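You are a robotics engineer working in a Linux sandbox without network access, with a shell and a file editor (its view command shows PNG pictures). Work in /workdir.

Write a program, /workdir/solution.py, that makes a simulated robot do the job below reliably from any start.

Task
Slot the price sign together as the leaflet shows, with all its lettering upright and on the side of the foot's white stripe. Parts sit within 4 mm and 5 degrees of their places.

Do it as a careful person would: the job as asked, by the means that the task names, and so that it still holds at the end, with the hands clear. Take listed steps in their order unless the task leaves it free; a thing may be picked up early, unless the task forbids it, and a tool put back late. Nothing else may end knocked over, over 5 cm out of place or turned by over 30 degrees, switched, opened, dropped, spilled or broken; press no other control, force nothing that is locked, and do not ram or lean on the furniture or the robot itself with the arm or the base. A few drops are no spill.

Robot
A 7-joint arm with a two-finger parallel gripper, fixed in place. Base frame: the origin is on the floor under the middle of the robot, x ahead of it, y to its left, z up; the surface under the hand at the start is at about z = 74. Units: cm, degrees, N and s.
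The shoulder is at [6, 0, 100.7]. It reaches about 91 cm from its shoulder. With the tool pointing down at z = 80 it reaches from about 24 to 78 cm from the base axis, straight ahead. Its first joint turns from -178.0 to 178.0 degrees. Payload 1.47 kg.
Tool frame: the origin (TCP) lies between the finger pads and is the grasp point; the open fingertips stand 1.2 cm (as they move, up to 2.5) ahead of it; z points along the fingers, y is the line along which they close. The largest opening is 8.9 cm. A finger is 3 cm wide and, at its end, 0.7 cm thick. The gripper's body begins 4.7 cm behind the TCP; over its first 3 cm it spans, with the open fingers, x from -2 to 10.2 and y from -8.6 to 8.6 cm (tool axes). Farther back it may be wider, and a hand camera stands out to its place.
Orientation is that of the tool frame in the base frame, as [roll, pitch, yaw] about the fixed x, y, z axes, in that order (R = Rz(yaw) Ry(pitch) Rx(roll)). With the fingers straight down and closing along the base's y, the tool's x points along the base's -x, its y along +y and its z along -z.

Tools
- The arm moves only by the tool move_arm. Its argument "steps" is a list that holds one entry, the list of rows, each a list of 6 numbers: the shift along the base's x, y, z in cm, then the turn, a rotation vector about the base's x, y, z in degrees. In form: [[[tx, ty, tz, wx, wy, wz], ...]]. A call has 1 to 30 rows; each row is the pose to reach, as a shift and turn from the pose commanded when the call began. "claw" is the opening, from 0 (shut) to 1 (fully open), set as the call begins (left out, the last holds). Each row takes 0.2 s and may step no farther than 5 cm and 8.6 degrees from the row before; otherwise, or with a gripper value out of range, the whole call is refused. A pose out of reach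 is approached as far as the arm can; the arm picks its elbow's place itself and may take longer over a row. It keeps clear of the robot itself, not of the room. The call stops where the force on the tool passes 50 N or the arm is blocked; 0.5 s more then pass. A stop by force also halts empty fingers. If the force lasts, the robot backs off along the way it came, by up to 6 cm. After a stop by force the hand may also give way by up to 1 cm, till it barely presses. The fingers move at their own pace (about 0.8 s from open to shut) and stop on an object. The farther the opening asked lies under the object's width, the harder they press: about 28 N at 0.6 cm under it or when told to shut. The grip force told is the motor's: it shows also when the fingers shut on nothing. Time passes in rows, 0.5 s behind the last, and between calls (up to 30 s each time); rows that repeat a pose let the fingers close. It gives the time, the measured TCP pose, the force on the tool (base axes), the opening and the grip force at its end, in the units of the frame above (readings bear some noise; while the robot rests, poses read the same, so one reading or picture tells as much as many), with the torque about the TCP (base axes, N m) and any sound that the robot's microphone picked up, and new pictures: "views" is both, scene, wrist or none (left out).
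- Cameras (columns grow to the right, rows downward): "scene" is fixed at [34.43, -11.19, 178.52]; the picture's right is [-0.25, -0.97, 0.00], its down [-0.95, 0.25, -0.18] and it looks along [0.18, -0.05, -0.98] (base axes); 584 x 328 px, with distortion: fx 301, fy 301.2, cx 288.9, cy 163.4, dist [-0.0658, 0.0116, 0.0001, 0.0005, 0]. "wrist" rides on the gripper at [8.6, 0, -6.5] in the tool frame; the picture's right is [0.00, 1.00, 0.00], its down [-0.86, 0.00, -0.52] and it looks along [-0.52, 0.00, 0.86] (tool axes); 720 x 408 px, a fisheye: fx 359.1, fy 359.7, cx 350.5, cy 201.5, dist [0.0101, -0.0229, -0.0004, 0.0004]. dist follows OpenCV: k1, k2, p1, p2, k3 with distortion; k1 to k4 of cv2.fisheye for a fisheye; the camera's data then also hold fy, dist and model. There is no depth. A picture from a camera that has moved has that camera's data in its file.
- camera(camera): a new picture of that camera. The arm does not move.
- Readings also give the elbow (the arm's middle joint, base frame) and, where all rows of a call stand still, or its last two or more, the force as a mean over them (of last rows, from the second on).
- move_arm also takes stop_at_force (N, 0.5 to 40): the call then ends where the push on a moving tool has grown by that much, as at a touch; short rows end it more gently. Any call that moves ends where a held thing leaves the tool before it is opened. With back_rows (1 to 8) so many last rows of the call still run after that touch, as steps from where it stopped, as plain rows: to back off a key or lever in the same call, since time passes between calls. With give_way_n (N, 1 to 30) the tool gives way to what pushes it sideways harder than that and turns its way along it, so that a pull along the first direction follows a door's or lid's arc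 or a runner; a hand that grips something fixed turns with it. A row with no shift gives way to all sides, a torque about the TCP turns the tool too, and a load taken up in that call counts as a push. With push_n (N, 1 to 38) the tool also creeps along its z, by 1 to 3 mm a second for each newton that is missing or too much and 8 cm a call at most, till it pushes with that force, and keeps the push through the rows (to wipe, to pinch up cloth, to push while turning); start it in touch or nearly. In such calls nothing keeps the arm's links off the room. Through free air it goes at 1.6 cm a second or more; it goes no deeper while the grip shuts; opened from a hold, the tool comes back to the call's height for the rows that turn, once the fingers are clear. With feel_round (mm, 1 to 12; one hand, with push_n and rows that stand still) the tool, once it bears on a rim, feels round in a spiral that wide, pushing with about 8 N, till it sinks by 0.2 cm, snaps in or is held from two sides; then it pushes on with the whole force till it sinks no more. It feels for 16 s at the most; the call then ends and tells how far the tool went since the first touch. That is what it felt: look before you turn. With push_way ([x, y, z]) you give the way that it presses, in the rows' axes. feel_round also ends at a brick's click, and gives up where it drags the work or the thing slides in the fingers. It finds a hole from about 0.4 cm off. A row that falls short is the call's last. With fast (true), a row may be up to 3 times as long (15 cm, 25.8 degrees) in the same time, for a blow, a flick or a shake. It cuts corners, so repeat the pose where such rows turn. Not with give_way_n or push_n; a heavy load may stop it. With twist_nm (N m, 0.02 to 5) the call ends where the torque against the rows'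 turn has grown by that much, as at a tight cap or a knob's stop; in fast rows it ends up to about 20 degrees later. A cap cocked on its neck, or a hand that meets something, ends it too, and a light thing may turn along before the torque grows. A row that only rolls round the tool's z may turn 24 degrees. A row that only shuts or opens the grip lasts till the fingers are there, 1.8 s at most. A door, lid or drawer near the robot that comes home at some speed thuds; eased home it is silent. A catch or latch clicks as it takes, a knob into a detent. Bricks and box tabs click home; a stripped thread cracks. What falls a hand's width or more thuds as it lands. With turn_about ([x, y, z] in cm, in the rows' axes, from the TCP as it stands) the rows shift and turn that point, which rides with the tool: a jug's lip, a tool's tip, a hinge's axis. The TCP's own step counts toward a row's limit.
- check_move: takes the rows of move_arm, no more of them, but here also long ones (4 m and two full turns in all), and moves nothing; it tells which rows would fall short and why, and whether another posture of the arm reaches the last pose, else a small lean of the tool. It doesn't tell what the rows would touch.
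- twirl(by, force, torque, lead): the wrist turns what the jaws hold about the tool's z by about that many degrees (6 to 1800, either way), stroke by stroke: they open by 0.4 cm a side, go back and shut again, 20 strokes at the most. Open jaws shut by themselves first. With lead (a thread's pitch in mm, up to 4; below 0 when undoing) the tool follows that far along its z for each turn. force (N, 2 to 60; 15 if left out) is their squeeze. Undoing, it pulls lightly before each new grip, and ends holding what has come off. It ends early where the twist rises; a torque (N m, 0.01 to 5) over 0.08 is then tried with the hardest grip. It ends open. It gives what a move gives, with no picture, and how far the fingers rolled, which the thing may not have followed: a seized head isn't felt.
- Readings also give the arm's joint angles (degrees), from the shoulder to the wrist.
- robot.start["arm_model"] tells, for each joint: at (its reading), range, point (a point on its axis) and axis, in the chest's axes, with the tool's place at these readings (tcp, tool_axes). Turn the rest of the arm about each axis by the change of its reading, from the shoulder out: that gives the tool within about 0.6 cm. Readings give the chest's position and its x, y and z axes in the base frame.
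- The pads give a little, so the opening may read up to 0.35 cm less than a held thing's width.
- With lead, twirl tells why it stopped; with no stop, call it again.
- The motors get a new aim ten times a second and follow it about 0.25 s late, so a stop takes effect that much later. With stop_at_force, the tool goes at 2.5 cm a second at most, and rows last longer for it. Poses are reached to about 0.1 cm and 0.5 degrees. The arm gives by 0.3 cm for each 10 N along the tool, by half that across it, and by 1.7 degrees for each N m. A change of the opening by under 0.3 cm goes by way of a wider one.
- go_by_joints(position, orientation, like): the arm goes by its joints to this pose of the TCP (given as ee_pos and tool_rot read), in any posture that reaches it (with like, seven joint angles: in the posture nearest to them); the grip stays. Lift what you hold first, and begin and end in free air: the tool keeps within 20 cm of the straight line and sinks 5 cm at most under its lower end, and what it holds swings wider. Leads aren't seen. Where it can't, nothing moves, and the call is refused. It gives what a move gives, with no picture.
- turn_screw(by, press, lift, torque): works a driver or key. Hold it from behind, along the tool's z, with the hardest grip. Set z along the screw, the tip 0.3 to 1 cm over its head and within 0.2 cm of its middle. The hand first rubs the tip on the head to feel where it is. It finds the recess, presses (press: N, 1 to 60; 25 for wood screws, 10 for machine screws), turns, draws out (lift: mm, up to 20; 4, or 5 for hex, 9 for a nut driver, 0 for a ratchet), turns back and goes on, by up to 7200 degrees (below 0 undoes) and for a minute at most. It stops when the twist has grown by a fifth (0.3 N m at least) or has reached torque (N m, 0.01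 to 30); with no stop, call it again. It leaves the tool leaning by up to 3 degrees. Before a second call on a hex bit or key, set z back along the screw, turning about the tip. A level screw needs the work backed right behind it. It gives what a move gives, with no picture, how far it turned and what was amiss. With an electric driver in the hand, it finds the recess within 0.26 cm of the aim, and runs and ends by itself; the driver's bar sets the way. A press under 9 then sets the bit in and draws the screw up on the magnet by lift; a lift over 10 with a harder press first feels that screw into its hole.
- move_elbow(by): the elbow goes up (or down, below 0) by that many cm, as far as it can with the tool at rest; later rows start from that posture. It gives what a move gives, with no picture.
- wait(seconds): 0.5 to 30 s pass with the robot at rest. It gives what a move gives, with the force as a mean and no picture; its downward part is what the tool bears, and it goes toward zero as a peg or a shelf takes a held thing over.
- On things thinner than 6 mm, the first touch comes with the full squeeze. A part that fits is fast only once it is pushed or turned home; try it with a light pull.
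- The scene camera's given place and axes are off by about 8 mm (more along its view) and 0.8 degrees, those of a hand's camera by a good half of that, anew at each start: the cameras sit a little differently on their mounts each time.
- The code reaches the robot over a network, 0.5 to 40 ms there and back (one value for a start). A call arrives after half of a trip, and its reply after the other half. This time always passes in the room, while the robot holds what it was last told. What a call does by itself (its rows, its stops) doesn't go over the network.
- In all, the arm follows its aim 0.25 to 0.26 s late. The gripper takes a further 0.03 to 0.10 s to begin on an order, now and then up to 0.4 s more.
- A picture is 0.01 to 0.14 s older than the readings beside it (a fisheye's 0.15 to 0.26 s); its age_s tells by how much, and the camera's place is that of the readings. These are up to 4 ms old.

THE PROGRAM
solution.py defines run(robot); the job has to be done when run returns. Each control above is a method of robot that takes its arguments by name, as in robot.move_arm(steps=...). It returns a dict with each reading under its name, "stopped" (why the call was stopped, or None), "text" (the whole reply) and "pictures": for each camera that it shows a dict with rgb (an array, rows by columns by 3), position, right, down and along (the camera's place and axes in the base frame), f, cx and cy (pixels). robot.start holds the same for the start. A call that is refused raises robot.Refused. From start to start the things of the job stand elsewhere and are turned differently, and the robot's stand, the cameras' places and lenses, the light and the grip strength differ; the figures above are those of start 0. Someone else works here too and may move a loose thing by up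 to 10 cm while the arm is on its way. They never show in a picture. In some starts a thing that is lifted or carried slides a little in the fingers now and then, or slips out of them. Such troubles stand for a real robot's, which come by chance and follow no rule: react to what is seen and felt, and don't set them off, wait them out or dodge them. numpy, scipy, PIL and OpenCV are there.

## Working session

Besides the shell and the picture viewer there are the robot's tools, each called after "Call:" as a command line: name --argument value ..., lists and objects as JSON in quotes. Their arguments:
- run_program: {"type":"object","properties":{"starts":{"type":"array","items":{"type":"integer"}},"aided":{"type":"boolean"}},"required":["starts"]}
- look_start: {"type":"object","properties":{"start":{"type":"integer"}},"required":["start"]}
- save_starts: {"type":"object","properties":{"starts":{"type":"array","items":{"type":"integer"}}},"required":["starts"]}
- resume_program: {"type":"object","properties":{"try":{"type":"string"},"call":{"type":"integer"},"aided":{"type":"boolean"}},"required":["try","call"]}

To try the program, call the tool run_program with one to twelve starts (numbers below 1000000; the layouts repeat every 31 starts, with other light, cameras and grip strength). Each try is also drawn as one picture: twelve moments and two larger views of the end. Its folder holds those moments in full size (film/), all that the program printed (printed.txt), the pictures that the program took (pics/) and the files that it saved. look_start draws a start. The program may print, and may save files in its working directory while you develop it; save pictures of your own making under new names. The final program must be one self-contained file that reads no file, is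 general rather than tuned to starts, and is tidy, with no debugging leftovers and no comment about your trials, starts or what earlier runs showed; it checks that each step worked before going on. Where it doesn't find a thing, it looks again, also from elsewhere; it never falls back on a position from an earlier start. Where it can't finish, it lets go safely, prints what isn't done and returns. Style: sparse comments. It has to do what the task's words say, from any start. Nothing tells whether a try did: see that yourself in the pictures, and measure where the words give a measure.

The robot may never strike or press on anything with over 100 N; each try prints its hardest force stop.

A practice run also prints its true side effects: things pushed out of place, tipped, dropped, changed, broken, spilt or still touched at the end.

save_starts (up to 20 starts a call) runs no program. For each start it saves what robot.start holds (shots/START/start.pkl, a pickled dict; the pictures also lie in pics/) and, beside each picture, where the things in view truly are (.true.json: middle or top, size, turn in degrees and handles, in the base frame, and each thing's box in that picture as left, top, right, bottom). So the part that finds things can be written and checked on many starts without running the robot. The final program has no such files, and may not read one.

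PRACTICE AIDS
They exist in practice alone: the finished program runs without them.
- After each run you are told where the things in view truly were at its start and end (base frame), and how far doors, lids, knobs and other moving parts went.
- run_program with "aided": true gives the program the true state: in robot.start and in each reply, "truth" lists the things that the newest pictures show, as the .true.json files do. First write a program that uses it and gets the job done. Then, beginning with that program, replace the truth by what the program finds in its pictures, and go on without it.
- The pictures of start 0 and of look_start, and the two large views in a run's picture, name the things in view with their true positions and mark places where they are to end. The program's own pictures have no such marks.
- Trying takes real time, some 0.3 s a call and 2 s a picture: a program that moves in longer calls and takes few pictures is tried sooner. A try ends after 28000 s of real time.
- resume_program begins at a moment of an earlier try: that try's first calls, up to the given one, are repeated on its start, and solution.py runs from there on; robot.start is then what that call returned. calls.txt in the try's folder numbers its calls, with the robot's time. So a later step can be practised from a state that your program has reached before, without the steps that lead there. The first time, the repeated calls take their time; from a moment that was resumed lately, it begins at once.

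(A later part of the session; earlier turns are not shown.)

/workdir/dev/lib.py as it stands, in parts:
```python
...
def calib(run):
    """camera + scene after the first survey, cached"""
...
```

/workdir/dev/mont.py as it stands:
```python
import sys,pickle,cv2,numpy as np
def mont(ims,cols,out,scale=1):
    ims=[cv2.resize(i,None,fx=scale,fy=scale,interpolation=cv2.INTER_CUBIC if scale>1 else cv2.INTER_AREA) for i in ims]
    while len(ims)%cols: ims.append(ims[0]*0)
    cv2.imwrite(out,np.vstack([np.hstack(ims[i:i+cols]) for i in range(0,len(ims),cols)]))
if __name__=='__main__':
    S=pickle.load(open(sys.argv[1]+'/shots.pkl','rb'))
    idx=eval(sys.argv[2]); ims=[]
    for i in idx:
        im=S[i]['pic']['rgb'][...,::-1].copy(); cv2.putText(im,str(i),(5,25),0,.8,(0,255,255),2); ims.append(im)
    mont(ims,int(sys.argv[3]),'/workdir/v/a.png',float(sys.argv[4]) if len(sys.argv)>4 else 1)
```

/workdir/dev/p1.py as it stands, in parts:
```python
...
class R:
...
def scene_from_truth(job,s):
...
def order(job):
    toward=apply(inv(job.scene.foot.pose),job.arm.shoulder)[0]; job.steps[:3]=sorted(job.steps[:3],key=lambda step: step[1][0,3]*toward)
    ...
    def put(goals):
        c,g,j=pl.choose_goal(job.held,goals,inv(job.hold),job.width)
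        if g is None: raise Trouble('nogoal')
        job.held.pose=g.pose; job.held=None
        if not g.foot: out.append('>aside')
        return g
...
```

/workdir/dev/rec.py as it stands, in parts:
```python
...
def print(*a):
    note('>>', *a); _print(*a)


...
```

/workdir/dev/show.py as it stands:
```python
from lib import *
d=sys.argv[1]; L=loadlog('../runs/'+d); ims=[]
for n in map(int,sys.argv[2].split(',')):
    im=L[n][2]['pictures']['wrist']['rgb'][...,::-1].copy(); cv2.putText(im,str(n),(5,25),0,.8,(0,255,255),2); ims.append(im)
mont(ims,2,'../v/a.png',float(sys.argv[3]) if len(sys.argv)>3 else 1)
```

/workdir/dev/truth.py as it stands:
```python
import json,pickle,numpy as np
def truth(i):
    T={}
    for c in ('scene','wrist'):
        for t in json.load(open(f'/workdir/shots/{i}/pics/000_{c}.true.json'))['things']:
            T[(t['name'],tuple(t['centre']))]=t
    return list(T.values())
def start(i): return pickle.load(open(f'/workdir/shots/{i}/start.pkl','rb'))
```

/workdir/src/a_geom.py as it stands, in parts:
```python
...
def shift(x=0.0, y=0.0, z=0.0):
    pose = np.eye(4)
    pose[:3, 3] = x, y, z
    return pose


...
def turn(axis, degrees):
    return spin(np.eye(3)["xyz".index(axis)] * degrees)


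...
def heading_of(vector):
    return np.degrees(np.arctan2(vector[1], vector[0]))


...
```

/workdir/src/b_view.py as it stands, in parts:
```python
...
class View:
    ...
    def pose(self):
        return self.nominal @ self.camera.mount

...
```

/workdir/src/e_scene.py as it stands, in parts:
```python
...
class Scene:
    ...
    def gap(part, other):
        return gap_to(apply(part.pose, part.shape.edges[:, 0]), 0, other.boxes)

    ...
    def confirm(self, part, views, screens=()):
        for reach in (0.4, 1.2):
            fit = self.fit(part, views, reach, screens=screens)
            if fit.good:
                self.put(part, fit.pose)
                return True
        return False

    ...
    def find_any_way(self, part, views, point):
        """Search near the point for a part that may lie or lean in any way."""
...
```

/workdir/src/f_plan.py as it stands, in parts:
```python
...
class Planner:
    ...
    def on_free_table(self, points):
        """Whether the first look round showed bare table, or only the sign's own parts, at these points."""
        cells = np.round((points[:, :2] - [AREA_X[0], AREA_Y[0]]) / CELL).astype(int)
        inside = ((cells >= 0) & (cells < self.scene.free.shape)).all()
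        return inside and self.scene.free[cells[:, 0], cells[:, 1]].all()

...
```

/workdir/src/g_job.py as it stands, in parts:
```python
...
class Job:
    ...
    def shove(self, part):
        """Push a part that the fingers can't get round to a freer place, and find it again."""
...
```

```bash
cd /workdir/dev; python3 show.py 023_start21 478,486,498,501 1; sed -n 720,760p ../runs/023_start21/trace.txt | cut -c1-200; cat ../runs/023_start21/printed.txt | tail -20
```

```text
   #510 1302.4 move [47.41, -26.05, 92.63] [180.0, 44.9, -60.7] [-37, 44, -5, 63, 18, 115, 19] F [-0.2, 0.4, 0.2] w 5.38   
   #511 1304.6 move [47.39, -26.22, 88.57] [180.0, 44.9, -60.7] [-38, 45, -3, 67, 16, 109, 18] F [0.2, 0.3, 0.1] w 5.38   
   #512 1305.9 move [47.4, -26.22, 88.58] [180.0, 44.9, -60.7] [-38, 45, -3, 67, 16, 109, 18] F [0.07, 0.05, -0.07] w 3.03 PIC  
held header [-0.02  0.01  0.02] 80 0.76 0.86
   #513 1306.9 move [47.45, -26.18, 90.14] [179.9, 44.8, -60.8] [-38, 45, -3, 65, 17, 111, 19] F [0.3, -0.2, -3.3] w 3.03   
   #514 1309.6 move [42.18, -22.64, 110.57] [179.9, 44.9, -60.8] [-39, 29, -3, 57, 19, 134, 25] F [0.5, 0.6, -2.5] w 3.03   
   #515 1310.8 go_b [41.65, -20.77, 111.47] [151.3, 22.3, -88.4] [-17, 22, -19, 64, 6, 129, 46] F [0.2, 0.1, -2.6] w 3.03   
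   #516 1312.0 go_b [44.17, -22.43, 108.3] [147.0, -7.5, -98.3] [4, 23, -36, 72, -6, 115, 66] F [-0.2, 0.0, -4.0] w 3.03   
   #517 1313.6 go_b [46.37, -23.42, 100.78] [179.7, -44.9, -119.7] [51, 15, -68, 110, -30, 77, 113] F [-0.3, 0.4, -3.2] w 3.03   
   #518 1315.6 move [46.36, -23.4, 81.69] [-179.8, -45.1, -120.1] [36, 36, -53, 121, -19, 50, 119] F [0.25, -0.12, -3.41] w 3.03 PIC  
held header [ 0.04  0.01 -0.04] 80 1.00 0.99
   #519 1317.6 move [46.31, -23.42, 79.27] [-179.8, -45.1, -120.1] [35, 39, -51, 121, -17, 47, 120] F [0.1, -0.6, -2.5] w 3.03   
   #520 1318.9 move [46.38, -23.42, 78.78] [-179.8, -45.2, -120.1] [34, 40, -50, 120, -17, 47, 120] F [-0.2, 0.5, -1.3] w 3.03  stopped in row 4: the force on the tool changed by as much a 
lower [ 0.04 -0.    0.1 ] [-0.2  0.5 -1.3] True
   #521 1320.5 move [46.4, -23.41, 78.78] [-179.8, -45.2, -120.1] [34, 40, -50, 120, -17, 47, 120] F [-0.14, 0.27, -0.35] w 5.43   
   #522 1321.6 move [46.38, -23.4, 82.81] [-179.8, -45.2, -120.1] [37, 35, -54, 121, -19, 52, 119] F [-0.5, 0.3, 0.0] w 5.43   
plan header 0.37 [-0.  0. -1.] [0.  0.  1.8] [0. 0. 0.] 5.4 [-39.82  17.69   8.72 129.32  -4.82  33.27 -87.48]
   #523 1323.6 move [46.52, -23.37, 98.63] [-179.8, -45.0, -120.0] [50, 17, -66, 112, -29, 73, 114] F [0.1, -0.3, -0.4] w 5.43   
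   #524 1325.4 go_b [46.51, -22.03, 100.71] [152.5, -17.4, -70.1] [28, 8, -45, 105, -23, 82, 63] F [0.4, 0.8, -0.1] w 5.43   
   #525 1327.1 go_b [47.04, -20.39, 100.21] [161.1, 7.0, -30.0] [11, 5, -30, 105, -14, 80, 13] F [0.7, 0.2, -0.6] w 5.43   
   #526 1329.8 go_b [49.51, -17.89, 98.28] [-179.8, 0.0, 59.8] [-10, 0, -11, 114, 0, 65, -82] F [0.1, -0.2, 0.1] w 5.43   
   #527 1331.0 move [49.51, -17.98, 96.98] [-179.8, 0.0, 59.8] [-10, 0, -11, 116, 0, 63, -82] F [0.62, -0.17, -0.27] w 5.43 PIC  
hover [0.14 0.12 0.  ] 0.00993295071868236
   #528 1333.6 move [46.21, -23.85, 81.98] [-180.0, 0.0, 59.9] [-16, 12, -14, 128, 5, 39, -94] F [0.6, 0.1, -0.3] w 5.43   
   #529 1335.8 move [46.02, -23.85, 78.16] [-180.0, 0.0, 59.9] [-17, 17, -13, 129, 7, 33, -95] F [-0.2, 1.1, 0.2] w 5.43   
   #530 1337.1 move [46.04, -23.85, 78.17] [179.9, 0.0, 59.9] [-17, 17, -13, 129, 7, 33, -95] F [-0.13, -0.02, 0.38] w 3.02 PIC  
held header [ 0.    0.02 -0.13] 70 0.90 1.00
   #531 1338.1 move [46.07, -23.82, 79.67] [179.9, 0.0, 59.9] [-17, 15, -13, 129, 6, 35, -95] F [-0.6, -0.1, -2.9] w 3.02   
   #532 1340.0 move [46.17, -23.88, 100.26] [-180.0, 0.0, 60.0] [-15, -1, -14, 112, 0, 68, -90] F [-0.4, 0.2, -3.4] w 3.02   
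   #533 1344.0 go_b [58.43, -15.04, 100.23] [180.0, 0.0, -94.8] [-3, 13, -14, 94, 3, 72, 76] F [-0.2, 0.3, -2.4] w 3.02   
   #534 1345.2 move [58.42, -15.06, 99.93] [-179.9, 0.0, -94.8] [-3, 14, -14, 94, 3, 71, 76] F [0.07, 0.32, -2.57] w 3.02 PIC  
held header [-0.  0. -0.] 64 0.84 1.00
sign [-0.02 -0.02 -0.   -0.   -0.    0.01] 874 0.91 0.61
   #535 1348.0 move [66.5, -15.76, 97.55] [-179.9, 0.0, -94.8] [-7, 31, -10, 72, 5, 76, 77] F [0.7, -0.4, -2.7] w 3.02   
   #536 1350.3 move [66.41, -15.69, 96.4] [180.0, -0.1, -94.8] [-7, 31, -10, 74, 5, 74, 77] F [0.3, -0.2, -1.6] w 3.02  stopped in row 6: the force on the tool changed by as much a 
lower [0.02 0.05 1.35] [ 0.3 -0.2 -1.6] True
   #537 1351.6 move [66.41, -15.69, 96.1] [-179.9, 0.1, -94.8] [-7, 31, -10, 74, 5, 73, 77] F [-0.37, -0.45, 0.16] w 3.02   
  push [-0.37 -0.45  0.16]
   #538 1352.5 move [66.41, -15.7, 96.22] [-179.9, 0.0, -94.8] [-7, 31, -10, 74, 5, 73, 77] F [-0.5, 0.3, -2.9] w 3.02   
   #539 1353.4 move [66.42, -15.71, 95.57] [180.0, 0.0, -94.8] [-7, 31, -10, 75, 5, 73, 77] F [-0.6, -0.2, -2.8] w 3.02   
lower [0.03 0.03 0.52] [-0.6 -0.2 -2.8] False
calls 546 real 2162 cpu 390 troubles 6
```

View /workdir/v/a.png

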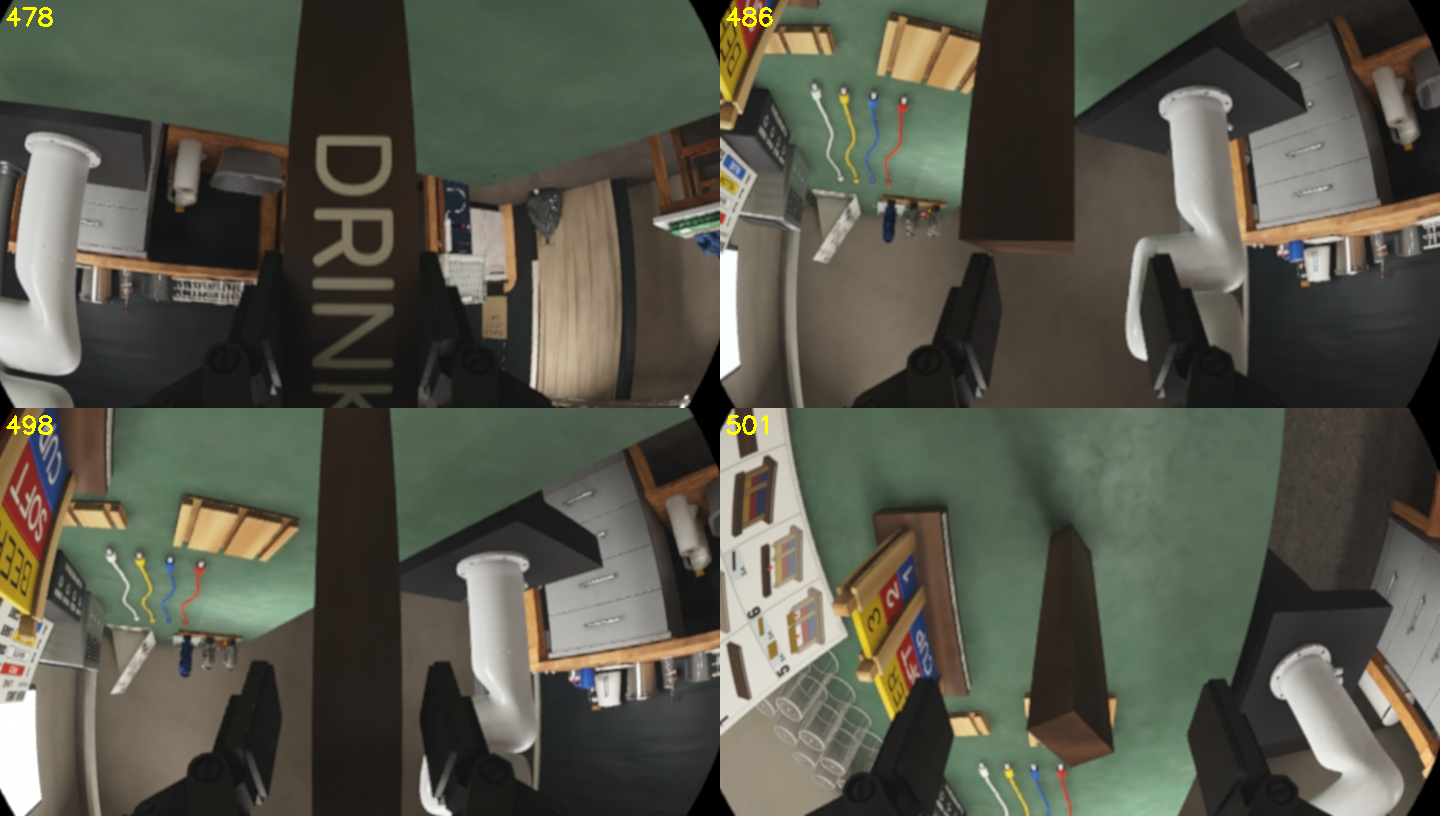

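```bash
cd /workdir/dev; grep -n -E "Trouble|TEST|any way|shove|^plan|PIC" ../runs/023_start30/trace.txt | cut -c1-170 | sed -n 14,60p; grep -n "^survey" ../runs/023_start30/trace.txt | tail -1 | cut -c1-1200
```

```text
57:   #41 125.0 move [59.28, -41.24, 76.86] [-179.9, -45.2, 1.4] [-51, 44, 11, 97, 76, 23, -115] F [-0.15, -0.32, 0.51] w 2.41 PIC  
61:>> TEST DROP upright way
63:>> Trouble: the arm was stopped: the held thing left the tool; the commanded pose is now the measured one
66:   #47 137.1 move [55.99, 13.98, 108.01] [179.9, -31.2, 0.0] [8, -13, 9, 124, -11, 40, 24] F [-0.16, -0.15, -0.08] w 8.89 PIC  
68:   #49 140.7 move [53.97, -34.0, 107.98] [-179.8, -30.7, 0.0] [-32, 3, -9, 103, 26, 52, -54] F [0.01, -0.16, -0.1] w 8.89 PIC  
70:   #51 144.9 move [55.03, -27.36, 99.59] [179.9, -0.1, -90.0] [-21, 17, -8, 90, 2, 72, 59] F [0.09, -0.14, -0.12] w 8.89 PIC  
72:   #53 149.4 move [47.07, 1.92, 99.49] [-179.9, 0.2, 69.8] [3, -11, 0, 125, 0, 67, -66] F [0.16, 0.28, 0.06] w 8.89 PIC  
75:   #55 157.9 move [61.81, -31.81, 97.71] [180.0, 1.1, -85.9] [-25, 37, -8, 63, 6, 80, 53] F [0.02, 0.06, -0.03] w 8.89 PIC  
77:   #57 163.3 move [50.71, -21.48, 98.82] [-157.9, -6.4, -138.5] [-20, -6, 0, 126, -22, 45, 130] F [0.04, 0.07, -0.35] w 8.89 PIC  
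79:   #59 170.7 move [60.58, -15.46, 97.68] [179.9, 1.0, 93.9] [-27, 18, 13, 91, -5, 69, -106] F [0.37, -0.37, 0.36] w 8.89 PIC  
81:   #61 174.2 move [64.28, -23.35, 97.07] [-180.0, -10.9, 4.0] [-23, 23, 0, 88, 5, 58, -30] F [0.17, 0.03, -0.06] w 8.89 PIC  
82:any way upright [ 62.7  -24.27  75.15] [-1.   -0.01 -0.  ] 0.86 lying 0.85 4
85:>> Trouble: the upright is out of reach
87:   #63 207.1 move [56.07, 14.02, 107.96] [180.0, -30.8, -0.1] [15, -13, 3, 123, -13, 40, 26] F [0.19, -0.03, -0.05] w 8.89 PIC  
89:   #65 210.7 move [54.02, -34.03, 108.01] [-180.0, -30.8, 0.0] [-30, 3, -11, 103, 26, 51, -54] F [0.09, -0.06, 0.15] w 8.89 PIC  
91:   #67 214.9 move [54.95, -27.34, 99.48] [-179.8, -0.1, -90.0] [-22, 16, -7, 91, 2, 71, 59] F [0.05, -0.43, 0.07] w 8.89 PIC  
93:   #69 219.3 move [47.11, 1.95, 99.47] [179.9, 0.0, 70.1] [4, -12, -2, 125, 0, 66, -67] F [0.16, 0.38, -0.16] w 8.89 PIC  
96:>> Trouble: the upright is out of reach
98:   #71 253.0 move [56.05, 14.0, 107.98] [180.0, -31.0, 0.1] [14, -13, 3, 123, -12, 40, 25] F [0.27, 0.04, -0.01] w 8.89 PIC  
100:   #73 256.6 move [54.08, -33.93, 108.02] [179.9, -31.0, 0.2] [-30, 3, -10, 103, 26, 51, -54] F [0.08, 0.43, 0.24] w 8.89 PIC  
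102:   #75 260.8 move [55.06, -27.36, 99.5] [179.9, -0.1, -89.8] [-23, 17, -6, 90, 1, 72, 59] F [-0.05, -0.35, -0.06] w 8.89 PIC  
104:   #77 265.2 move [47.08, 1.95, 99.49] [179.8, 0.1, 70.0] [4, -12, -1, 125, 0, 66, -66] F [-0.15, -0.01, 0.2] w 8.89 PIC  
107:>> Trouble: the upright is out of reach
109:   #79 298.9 move [55.98, 14.08, 107.93] [-179.9, -31.1, -0.1] [13, -13, 4, 124, -12, 40, 26] F [0.04, -0.19, -0.13] w 8.89 PIC  
111:   #81 302.6 move [54.0, -33.98, 108.03] [-179.9, -30.8, -0.1] [-31, 3, -10, 103, 26, 51, -54] F [0.15, 0.27, 0.04] w 8.89 PIC  
113:   #83 306.8 move [55.03, -27.35, 99.53] [-179.8, -0.1, -89.8] [-20, 17, -10, 91, 3, 72, 58] F [-0.01, -0.15, -0.04] w 8.89 PIC  
115:   #85 311.2 move [47.1, 1.95, 99.53] [-179.9, 0.2, 70.0] [4, -12, -1, 125, 0, 67, -66] F [-0.25, 0.0, -0.1] w 8.89 PIC  
118:>> Trouble: the upright is out of reach
120:   #87 344.9 move [55.99, 13.98, 108.0] [179.6, -31.0, 0.1] [12, -13, 5, 123, -12, 40, 25] F [0.25, -0.02, -0.04] w 8.89 PIC  
122:   #89 349.9 move [54.01, -34.02, 107.99] [-179.8, -30.8, -0.1] [-29, 3, -12, 103, 26, 52, -54] F [0.08, 0.13, -0.15] w 8.89 PIC  
124:   #91 354.1 move [54.97, -27.39, 99.56] [180.0, 0.1, -89.7] [-23, 17, -7, 90, 2, 72, 59] F [0.05, -0.35, 0.08] w 8.89 PIC  
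126:   #93 358.6 move [47.06, 1.92, 99.47] [-179.9, 0.1, 70.2] [5, -12, -2, 125, 0, 67, -67] F [0.17, 0.03, -0.23] w 8.89 PIC  
129:>> Trouble: the upright is out of reach
131:   #95 392.3 move [55.98, 14.01, 108.01] [-179.8, -31.0, -0.1] [13, -13, 4, 123, -12, 40, 25] F [-0.02, -0.27, 0.25] w 8.89 PIC  
133:   #97 397.3 move [54.02, -33.99, 107.97] [179.9, -30.9, 0.0] [-30, 3, -11, 103, 26, 51, -54] F [0.05, -0.2, -0.13] w 8.89 PIC  
135:   #99 401.5 move [54.99, -27.41, 99.52] [-179.7, 0.0, -89.8] [-21, 16, -9, 91, 3, 72, 58] F [-0.26, -0.02, -0.24] w 8.89 PIC  
137:   #101 405.9 move [47.05, 1.89, 99.49] [-179.9, 0.2, 69.8] [4, -12, -1, 125, 0, 67, -66] F [-0.14, -0.05, 0.26] w 8.89 PIC  
140:>> Trouble: the upright is out of reach
142:   #103 439.6 move [56.01, 13.95, 108.03] [180.0, -30.9, 0.2] [12, -13, 5, 123, -12, 40, 25] F [0.02, 0.16, -0.15] w 8.89 PIC  
144:   #105 443.3 move [54.03, -34.02, 107.99] [179.9, -30.7, -0.2] [-29, 3, -12, 103, 26, 51, -54] F [-0.08, -0.02, -0.11] w 8.89 PIC  
146:   #107 447.5 move [54.99, -27.45, 99.5] [180.0, 0.1, -89.7] [-23, 17, -6, 90, 2, 72, 59] F [0.12, 0.3, -0.15] w 8.89 PIC  
148:   #109 451.9 move [47.06, 1.9, 99.47] [179.8, 0.0, 69.9] [3, -12, 0, 125, 0, 66, -67] F [0.21, 0.11, -0.03] w 8.89 PIC  
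151:>> Trouble: the upright is out of reach
149:survey [('foot', (array([ 55.71, -18.28,  75.32]), 179)), ('blue nam', (array([61.68,  9.4 , 76.82]), 92)), ('blue pri', (array([74.62,  4.59, 76.82]), 76)), ('red name', (array([50.67,  8.97, 76.82]), 92)), ('red pric', (array([79.98,  3.29, 76.82]), 77)), ('yellow n', (array([56.17,  9.18, 76.82]), 92)), ('yellow p', (array([69.26,  5.86, 76.82]), 76)), ('name sla', (array([56.18,  9.2 , 74.73]), 92)), ('price sl', (array([74.63,  4.57, 74.73]), 76)), ('header', (array([41.99,  9.42, 76.17]), 90)), ('upright', (array([ 67.2 , -18.54,  83.72]), 179)), ('upright', (array([ 55.32, -48.38,  75.02]), 76)), ('upright', (array([ 62.68, -24.27,  75.12]), 85))]
```

```bash
cd /workdir/dev; python3 show.py 023_start30 55,57,59,61 1
```

```text
(no output)
```

View /workdir/v/a.png

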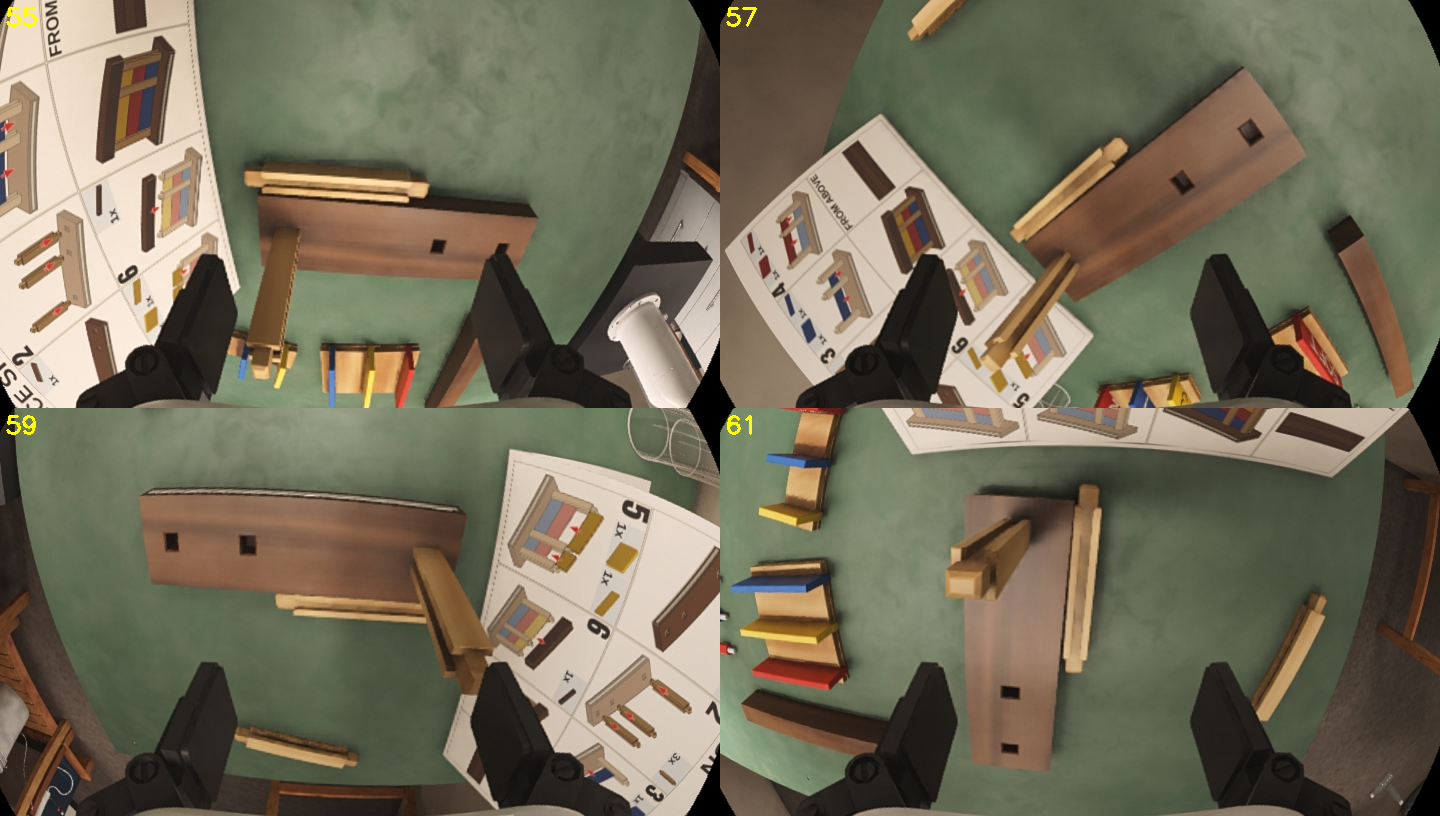

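```bash
cd /workdir; ls dev; sed -n 1,80p dev/p4.py
```

```text
a1.py
a2.py
a3.py
b0.txt
b1.txt
base.py
bench.pkl
bench.py
bench2.pkl
bench2.py
bench2_mk.py
bench_mk.py
c1.py
c2.py
e1.py
e2.py
e3.py
e4.py
ed.py
ends.py
f1.py
f2.py
g1.py
g2.py
h1.py
h2.py
h3.py
h4.py
h5.py
h6.py
h7.py
hs.py
l1.py
lib.py
m1.py
mc1.txt
mc2.txt
mont.py
mv.py
p1.py
p1.txt
p2.py
p3.py
p4.py
p5.py
p6.py
r1.py
r2.py
rec.py
rp.py
s1.py
show.py
slips.py
st.py
stats.py
stats2.py
t1.py
t2.py
t3.py
t4.py
t5.py
t6.py
truth.py
vis0.py
w1.py
x1.npy
x_arm.py
z.py
from p1 import *
import lib
def setup(seed):
    rng=np.random.default_rng(seed); s=int(rng.integers(31)); r=R(); r.start=start(s); job=Job(r); scene_from_truth(job,s); sc=job.scene
    if job.sign_cost(sc.foot.pose)>=.6:
        tg=job.better_foot_pose(sc.boxes(sc.foot))
        if tg is not None: sc.foot.pose=tg
    order(job)
    k=int(rng.choice([0,0,1,2,3,3,4,5,6,7,8,9]))
    for parts,place in job.steps[:k]:
        p=[p for p in parts if p.place is None][0]; p.place=place
    sc.put(sc.foot,sc.foot.pose)
    parts,place=job.steps[k]; part=[p for p in parts if p.place is None][0]
    if part.pose is None: return None
    home=part.pose; boxes=sc.boxes(part)
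    for _ in range(500):
        t=0 if rng.random()<.55 else rng.random()
        xy=home[:2,3]*(1-t)+t*(sc.foot.pose@place)[:2,3]+rng.normal(size=2)*3.5
        yaw=yawof(home)+rng.normal()*12 if rng.random()<.5 and part.kind!='upright' else rng.uniform(0,360)
        att=stages(part)[0][rng.integers(4)] if part.kind=='upright' else turn('x',rng.choice([90,-90] if part.kind in BAYS else [0,90,-90,180]))
        if not sc.free[int((xy[0]-AREA_X[0])/CELL),max(0,int((xy[1]-AREA_Y[0])/CELL))]: continue
        pose=shift(*xy,74+abs(att[2,:3])@part.shape.half)@turn('z',yaw)@att
        for p in [None,sc.foot,*sc.rests.values()]:
            if p is not None:
                if p.pose is None or gap_to(placed(pose,[*xy,74.5])[None,:3,3],0,p.boxes)>0: continue
                pose=shift(z=2*p.shape.half[2])@pose
            pts=apply(pose,part.shape.half*grid(*[np.linspace(-1,1,max(3,int(3*h))) for h in part.shape.half]))
            if gap_to(np.vstack([pts,apply(pose,part.shape.corners)]),0,boxes)>-0.03:
                part.pose=pose; part.last_pose=home; job.set_ceiling()
                return s,k,job,parts,place,part,(p.name if p else 'table')
def mc(seed):
    S=setup(seed)
    if S is None: return f'{seed} skip'
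    s,k,job,parts,place,part,on=S; sc=job.scene; pl=job.planner; out=[]; t0=time.time(); p0=part.pose
    def take(part,goals):
        plan=pl.plan(part,goals)
        if plan is None: return False
        job.held,job.hold,job.width=part,inv(plan.grip.pose),plan.grip.width
        out.append(f'{plan.cost:.1f}'); part.pose=None
        return True
    def put(goals):
        c,g,j=pl.choose_goal(job.held,goals,inv(job.hold),job.width)
        if g is None: raise Trouble('nogoal')
        job.held.pose=g.pose; job.held=None
        out.append('>sign' if g.foot else '>'+'xyz'[abs(g.pose[2,:3]).argmax()])
    def shove(part):
        push=pl.shove(part)
        if push is None: raise Trouble('no shove')
        part.pose=shift(*push[1])@part.pose; out.append(f'shove{norm(push[1]):.0f}')
    job.take,job.put,job.shove=take,put,shove
    try:
        while part.place is None:
            parts,place=job.steps_left[0]
            goals=job.fetch(parts,place); p=job.held; put(goals); p.place=place; sc.put(sc.foot,sc.foot.pose)
    except Trouble as e: out.append('TROUBLE '+str(e))
    return f'{seed} L{s} k{k} {part.name} on {on} {p0[:2,3].round(0)} {"xyz"[abs(p0[2,:3]).argmax()]} {time.time()-t0:.0f}s '+' '.join(out)
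if __name__=='__main__':
    seeds=range(*map(int,sys.argv[1].split(':'))) if ':' in sys.argv[1] else list(map(int,sys.argv[1].split(',')))
    with Pool(int(sys.argv[2])) as p:
        for r in p.imap(mc,seeds): print(r,flush=True)
```

```bash
cd /workdir/dev; cat p1.py | head -50; cat > q1.py <<'EOF'
from p1 import *
import lib
r=R(); r.start=start(30); job=Job(r); scene_from_truth(job,30); sc=job.scene; pl=job.planner
sc.foot.pose=shift(55.71,-18.28,75.4)@turn('z',179)
order(job)
parts,place=job.steps[0]; parts[0].place=place; sc.put(sc.foot,sc.foot.pose); print(parts[0].pose[:3,3])
parts[1].pose=shift(55.32,-48.38,75.1)@turn('z',76)@turn('x',90)
u=parts[2]; u.pose=shift(62.68,-24.27,75.2)@turn('z',-5)@turn('y',90)
print(sc.gap(u,sc.foot), u.pose[:3,2])
u.pose=shift(62.68,-24.27,75.2)@turn('z',3)@turn('y',90)
print(sc.gap(u,sc.foot), u.pose[:3,2])
print(pl.shove(u))
EOF
python3 q1.py; grep -n "any way" ../runs/023_start30/trace.txt
```

```text
from lib import *
from truth import truth,start
import time,lib
from multiprocessing import Pool
class R:
    Refused=Exception
def scene_from_truth(job,s):
    sc=job.scene; ups=list(sc.uprights); seen=set()
    for t in truth(s):
        T=shift(*t['centre'])@turn('z',t['yaw']); n=t['name']
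        if n=='grooved upright':
            if ups: p=ups.pop(); p.pose=T@turn('x',90)
        else:
            for p in sc.parts:
                if p.name=={'sign foot':'foot','header rail':'header'}.get(n,n): p.pose=T
    order={'name':dict(red=-1,yellow=0,blue=1),'price':dict(yellow=-1,blue=0,red=1)}
    for k in order:
        sl=[p for p in sc.slats if p.kind==k]; kn=[p for p in sl if p.pose is not None]
        if kn:
            mid=kn[0].pose@shift(y=-5.5*order[k][kn[0].shape.colour])
            for p in sl: p.pose=mid@shift(y=5.5*order[k][p.shape.colour])
            sc.rests[k].pose=shift(z=-2.1)@mid
    for p in sc.parts: p.facing_known=True
    sc.free=np.zeros((len(AREA_X),len(AREA_Y)),bool); sc.free[(AREA_X>28)&(AREA_X<79)]=True
    ymin=min(p.pose[1,3] for p in sc.uprights if p.pose is not None)-4
    sc.free[:,AREA_Y<ymin]=False; sc.free[:,AREA_Y>sc.rests['name'].pose[1,3]+8]=False
    job.camera.back=np.where(AREA_Y>sc.rests['price'].pose[1,3]-6,86,78.7)
def order(job):
    toward=apply(inv(job.scene.foot.pose),job.arm.shoulder)[0]; job.steps[:3]=sorted(job.steps[:3],key=lambda step: step[1][0,3]*toward)
def one(s):
    out=[]; r=R(); r.start=start(s); job=Job(r); scene_from_truth(job,s); sc=job.scene; pl=job.planner; t0=time.time()
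    def take(part,goals):
        plan=pl.plan(part,goals)
        if plan is None: return False
        job.held,job.hold,job.width=part,inv(plan.grip.pose),plan.grip.width
        rk=round(norm(turn_between(ALONE,plan.rock))); ln=round(np.degrees(np.arccos(min(1,abs(plan.grip.pose[2,2])))))
        out.append(f'{part.name[0]}{part.kind[0]}{plan.cost:.1f}'+(f'r{rk}' if rk else '')+(f'l{ln}' if ln not in(0,45) else '')+(f'z{abs(plan.grip.pose[2,3]):.1f}' if part.kind=='upright' and abs(plan.grip.pose[2,3])>1 else '')+('T' if plan.opening-plan.grip.width<2 else ''))
        part.pose=None
        return True
    def put(goals):
        c,g,j=pl.choose_goal(job.held,goals,inv(job.hold),job.width)
        if g is None: raise Trouble('nogoal')
        job.held.pose=g.pose; job.held=None
        if not g.foot: out.append('>aside')
        return g
    job.take,job.put=take,put
    try:
        c=job.sign_cost(sc.foot.pose); out.append(f'[{c:.1f}]')
        for _ in range(2):
          if c>=.6:
[ 67.21 -18.48  83.8 ]
-0.21817135037576918 [ 1.   -0.09  0.  ]
-0.21817135037576918 [1.   0.05 0.  ]
(array([[ -1.  ,  -0.05,   0.  ,  51.6 ],
       [ -0.05,   1.  ,   0.  , -24.85],
       [ -0.  ,   0.  ,  -1.  ,  77.4 ],
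       [  0.  ,   0.  ,   0.  ,   1.  ]]), array([4.69, 0.25, 0.  ]))
82:any way upright [ 62.7  -24.27  75.15] [-1.   -0.01 -0.  ] 0.86 lying 0.85 4
```

```bash
cd /workdir/dev; cat > q2.py <<'EOF'
from p1 import *
import lib
cam,sc,V=calib('023_start30')
r=R(); r.start=start(30); job=Job(r); job.camera=cam; job.arm.camera=cam; job.scene=sc; pl=job.planner; pl.scene=sc
sc.foot.pose=shift(55.71,-18.28,75.32)@turn('z',179)
sc.uprights[0].place=shift(-11.5,0,8.4); sc.put(sc.foot,sc.foot.pose)
sc.confirm(sc.foot,[V[n] for n in (55,57,59,61)])
sc.uprights[1].pose=shift(55.32,-48.38,75.02)@turn('z',76)@turn('x',90)
u=sc.uprights[2]; u.pose=None
sc.find_any_way(u,[V[n] for n in (55,57,59,61)],np.array([62.7,-24.3,75]))
print(sc.foot.pose[:3,3],heading_of(sc.foot.pose[:2,0]),u.pose[:3,3],heading_of(u.pose[:2,2]),sc.gap(u,sc.foot))
print(pl.shove(u))
print(cam.back[::8]); 
for y in (-24,-26,-28): print(y,[x for x in range(20,90) if pl.on_free_table(np.array([[x,y,0.]]))])
pickle.dump((cam.__dict__,[(p.pose,p.place) for p in sc.parts],sc.free),open('q2.pkl','wb'))
EOF
python3 q2.py
```

```text
any way upright [ 62.7  -24.27  75.15] [-1.   -0.01 -0.  ] 0.86 lying 0.85 4
[ 55.71 -18.3   75.32] 178.761153252852 [ 62.7  -24.28  75.12] 179.7074426978309 0.12167526525000483
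None
[72.5 72.5 72.5 72.5 72.5 72.5 86.  81.9 76.7 76.3 76.3 75.9 75.9 75.5 75.5 75.5 75.1 75.1 74.7 74.7 74.7 76.7 80.7 86.  86.  86.  86.  86.  86.  86.  86.  86.  86.
 85.9 85.9 80.7 80.7]
-24 [22, 23, 24, 25, 26, 27, 28, 29, 30, 31, 32, 33, 34, 35, 36, 37, 38, 39, 40, 41, 42, 43, 44, 45, 46, 47, 48, 49, 50, 51, 52, 53, 54, 55, 56, 57, 58, 59, 60, 61, 62, 63, 64, 65, 66, 67, 68, 69, 70, 71, 72, 73, 74]
-26 [22, 23, 24, 25, 26, 27, 28, 29, 30, 31, 32, 33, 34, 35, 36, 37, 38, 39, 40, 41, 42, 43, 44, 45, 46, 47, 48, 49, 50, 51, 52, 53, 54, 55, 56, 57, 58, 59, 60, 61, 62, 63, 64, 65, 66, 67, 68, 69, 70, 71, 72, 73, 74]
-28 [22, 23, 24, 25, 26, 27, 28, 29, 30, 31, 32, 33, 34, 35, 36, 37, 38, 39, 40, 41, 42, 43, 44, 45, 46, 47, 48, 49, 50, 51, 52, 53, 54, 55, 56, 57, 58, 59, 60, 61, 62, 63, 64, 65, 66, 67, 68, 69, 70, 71, 72, 73, 74]
```

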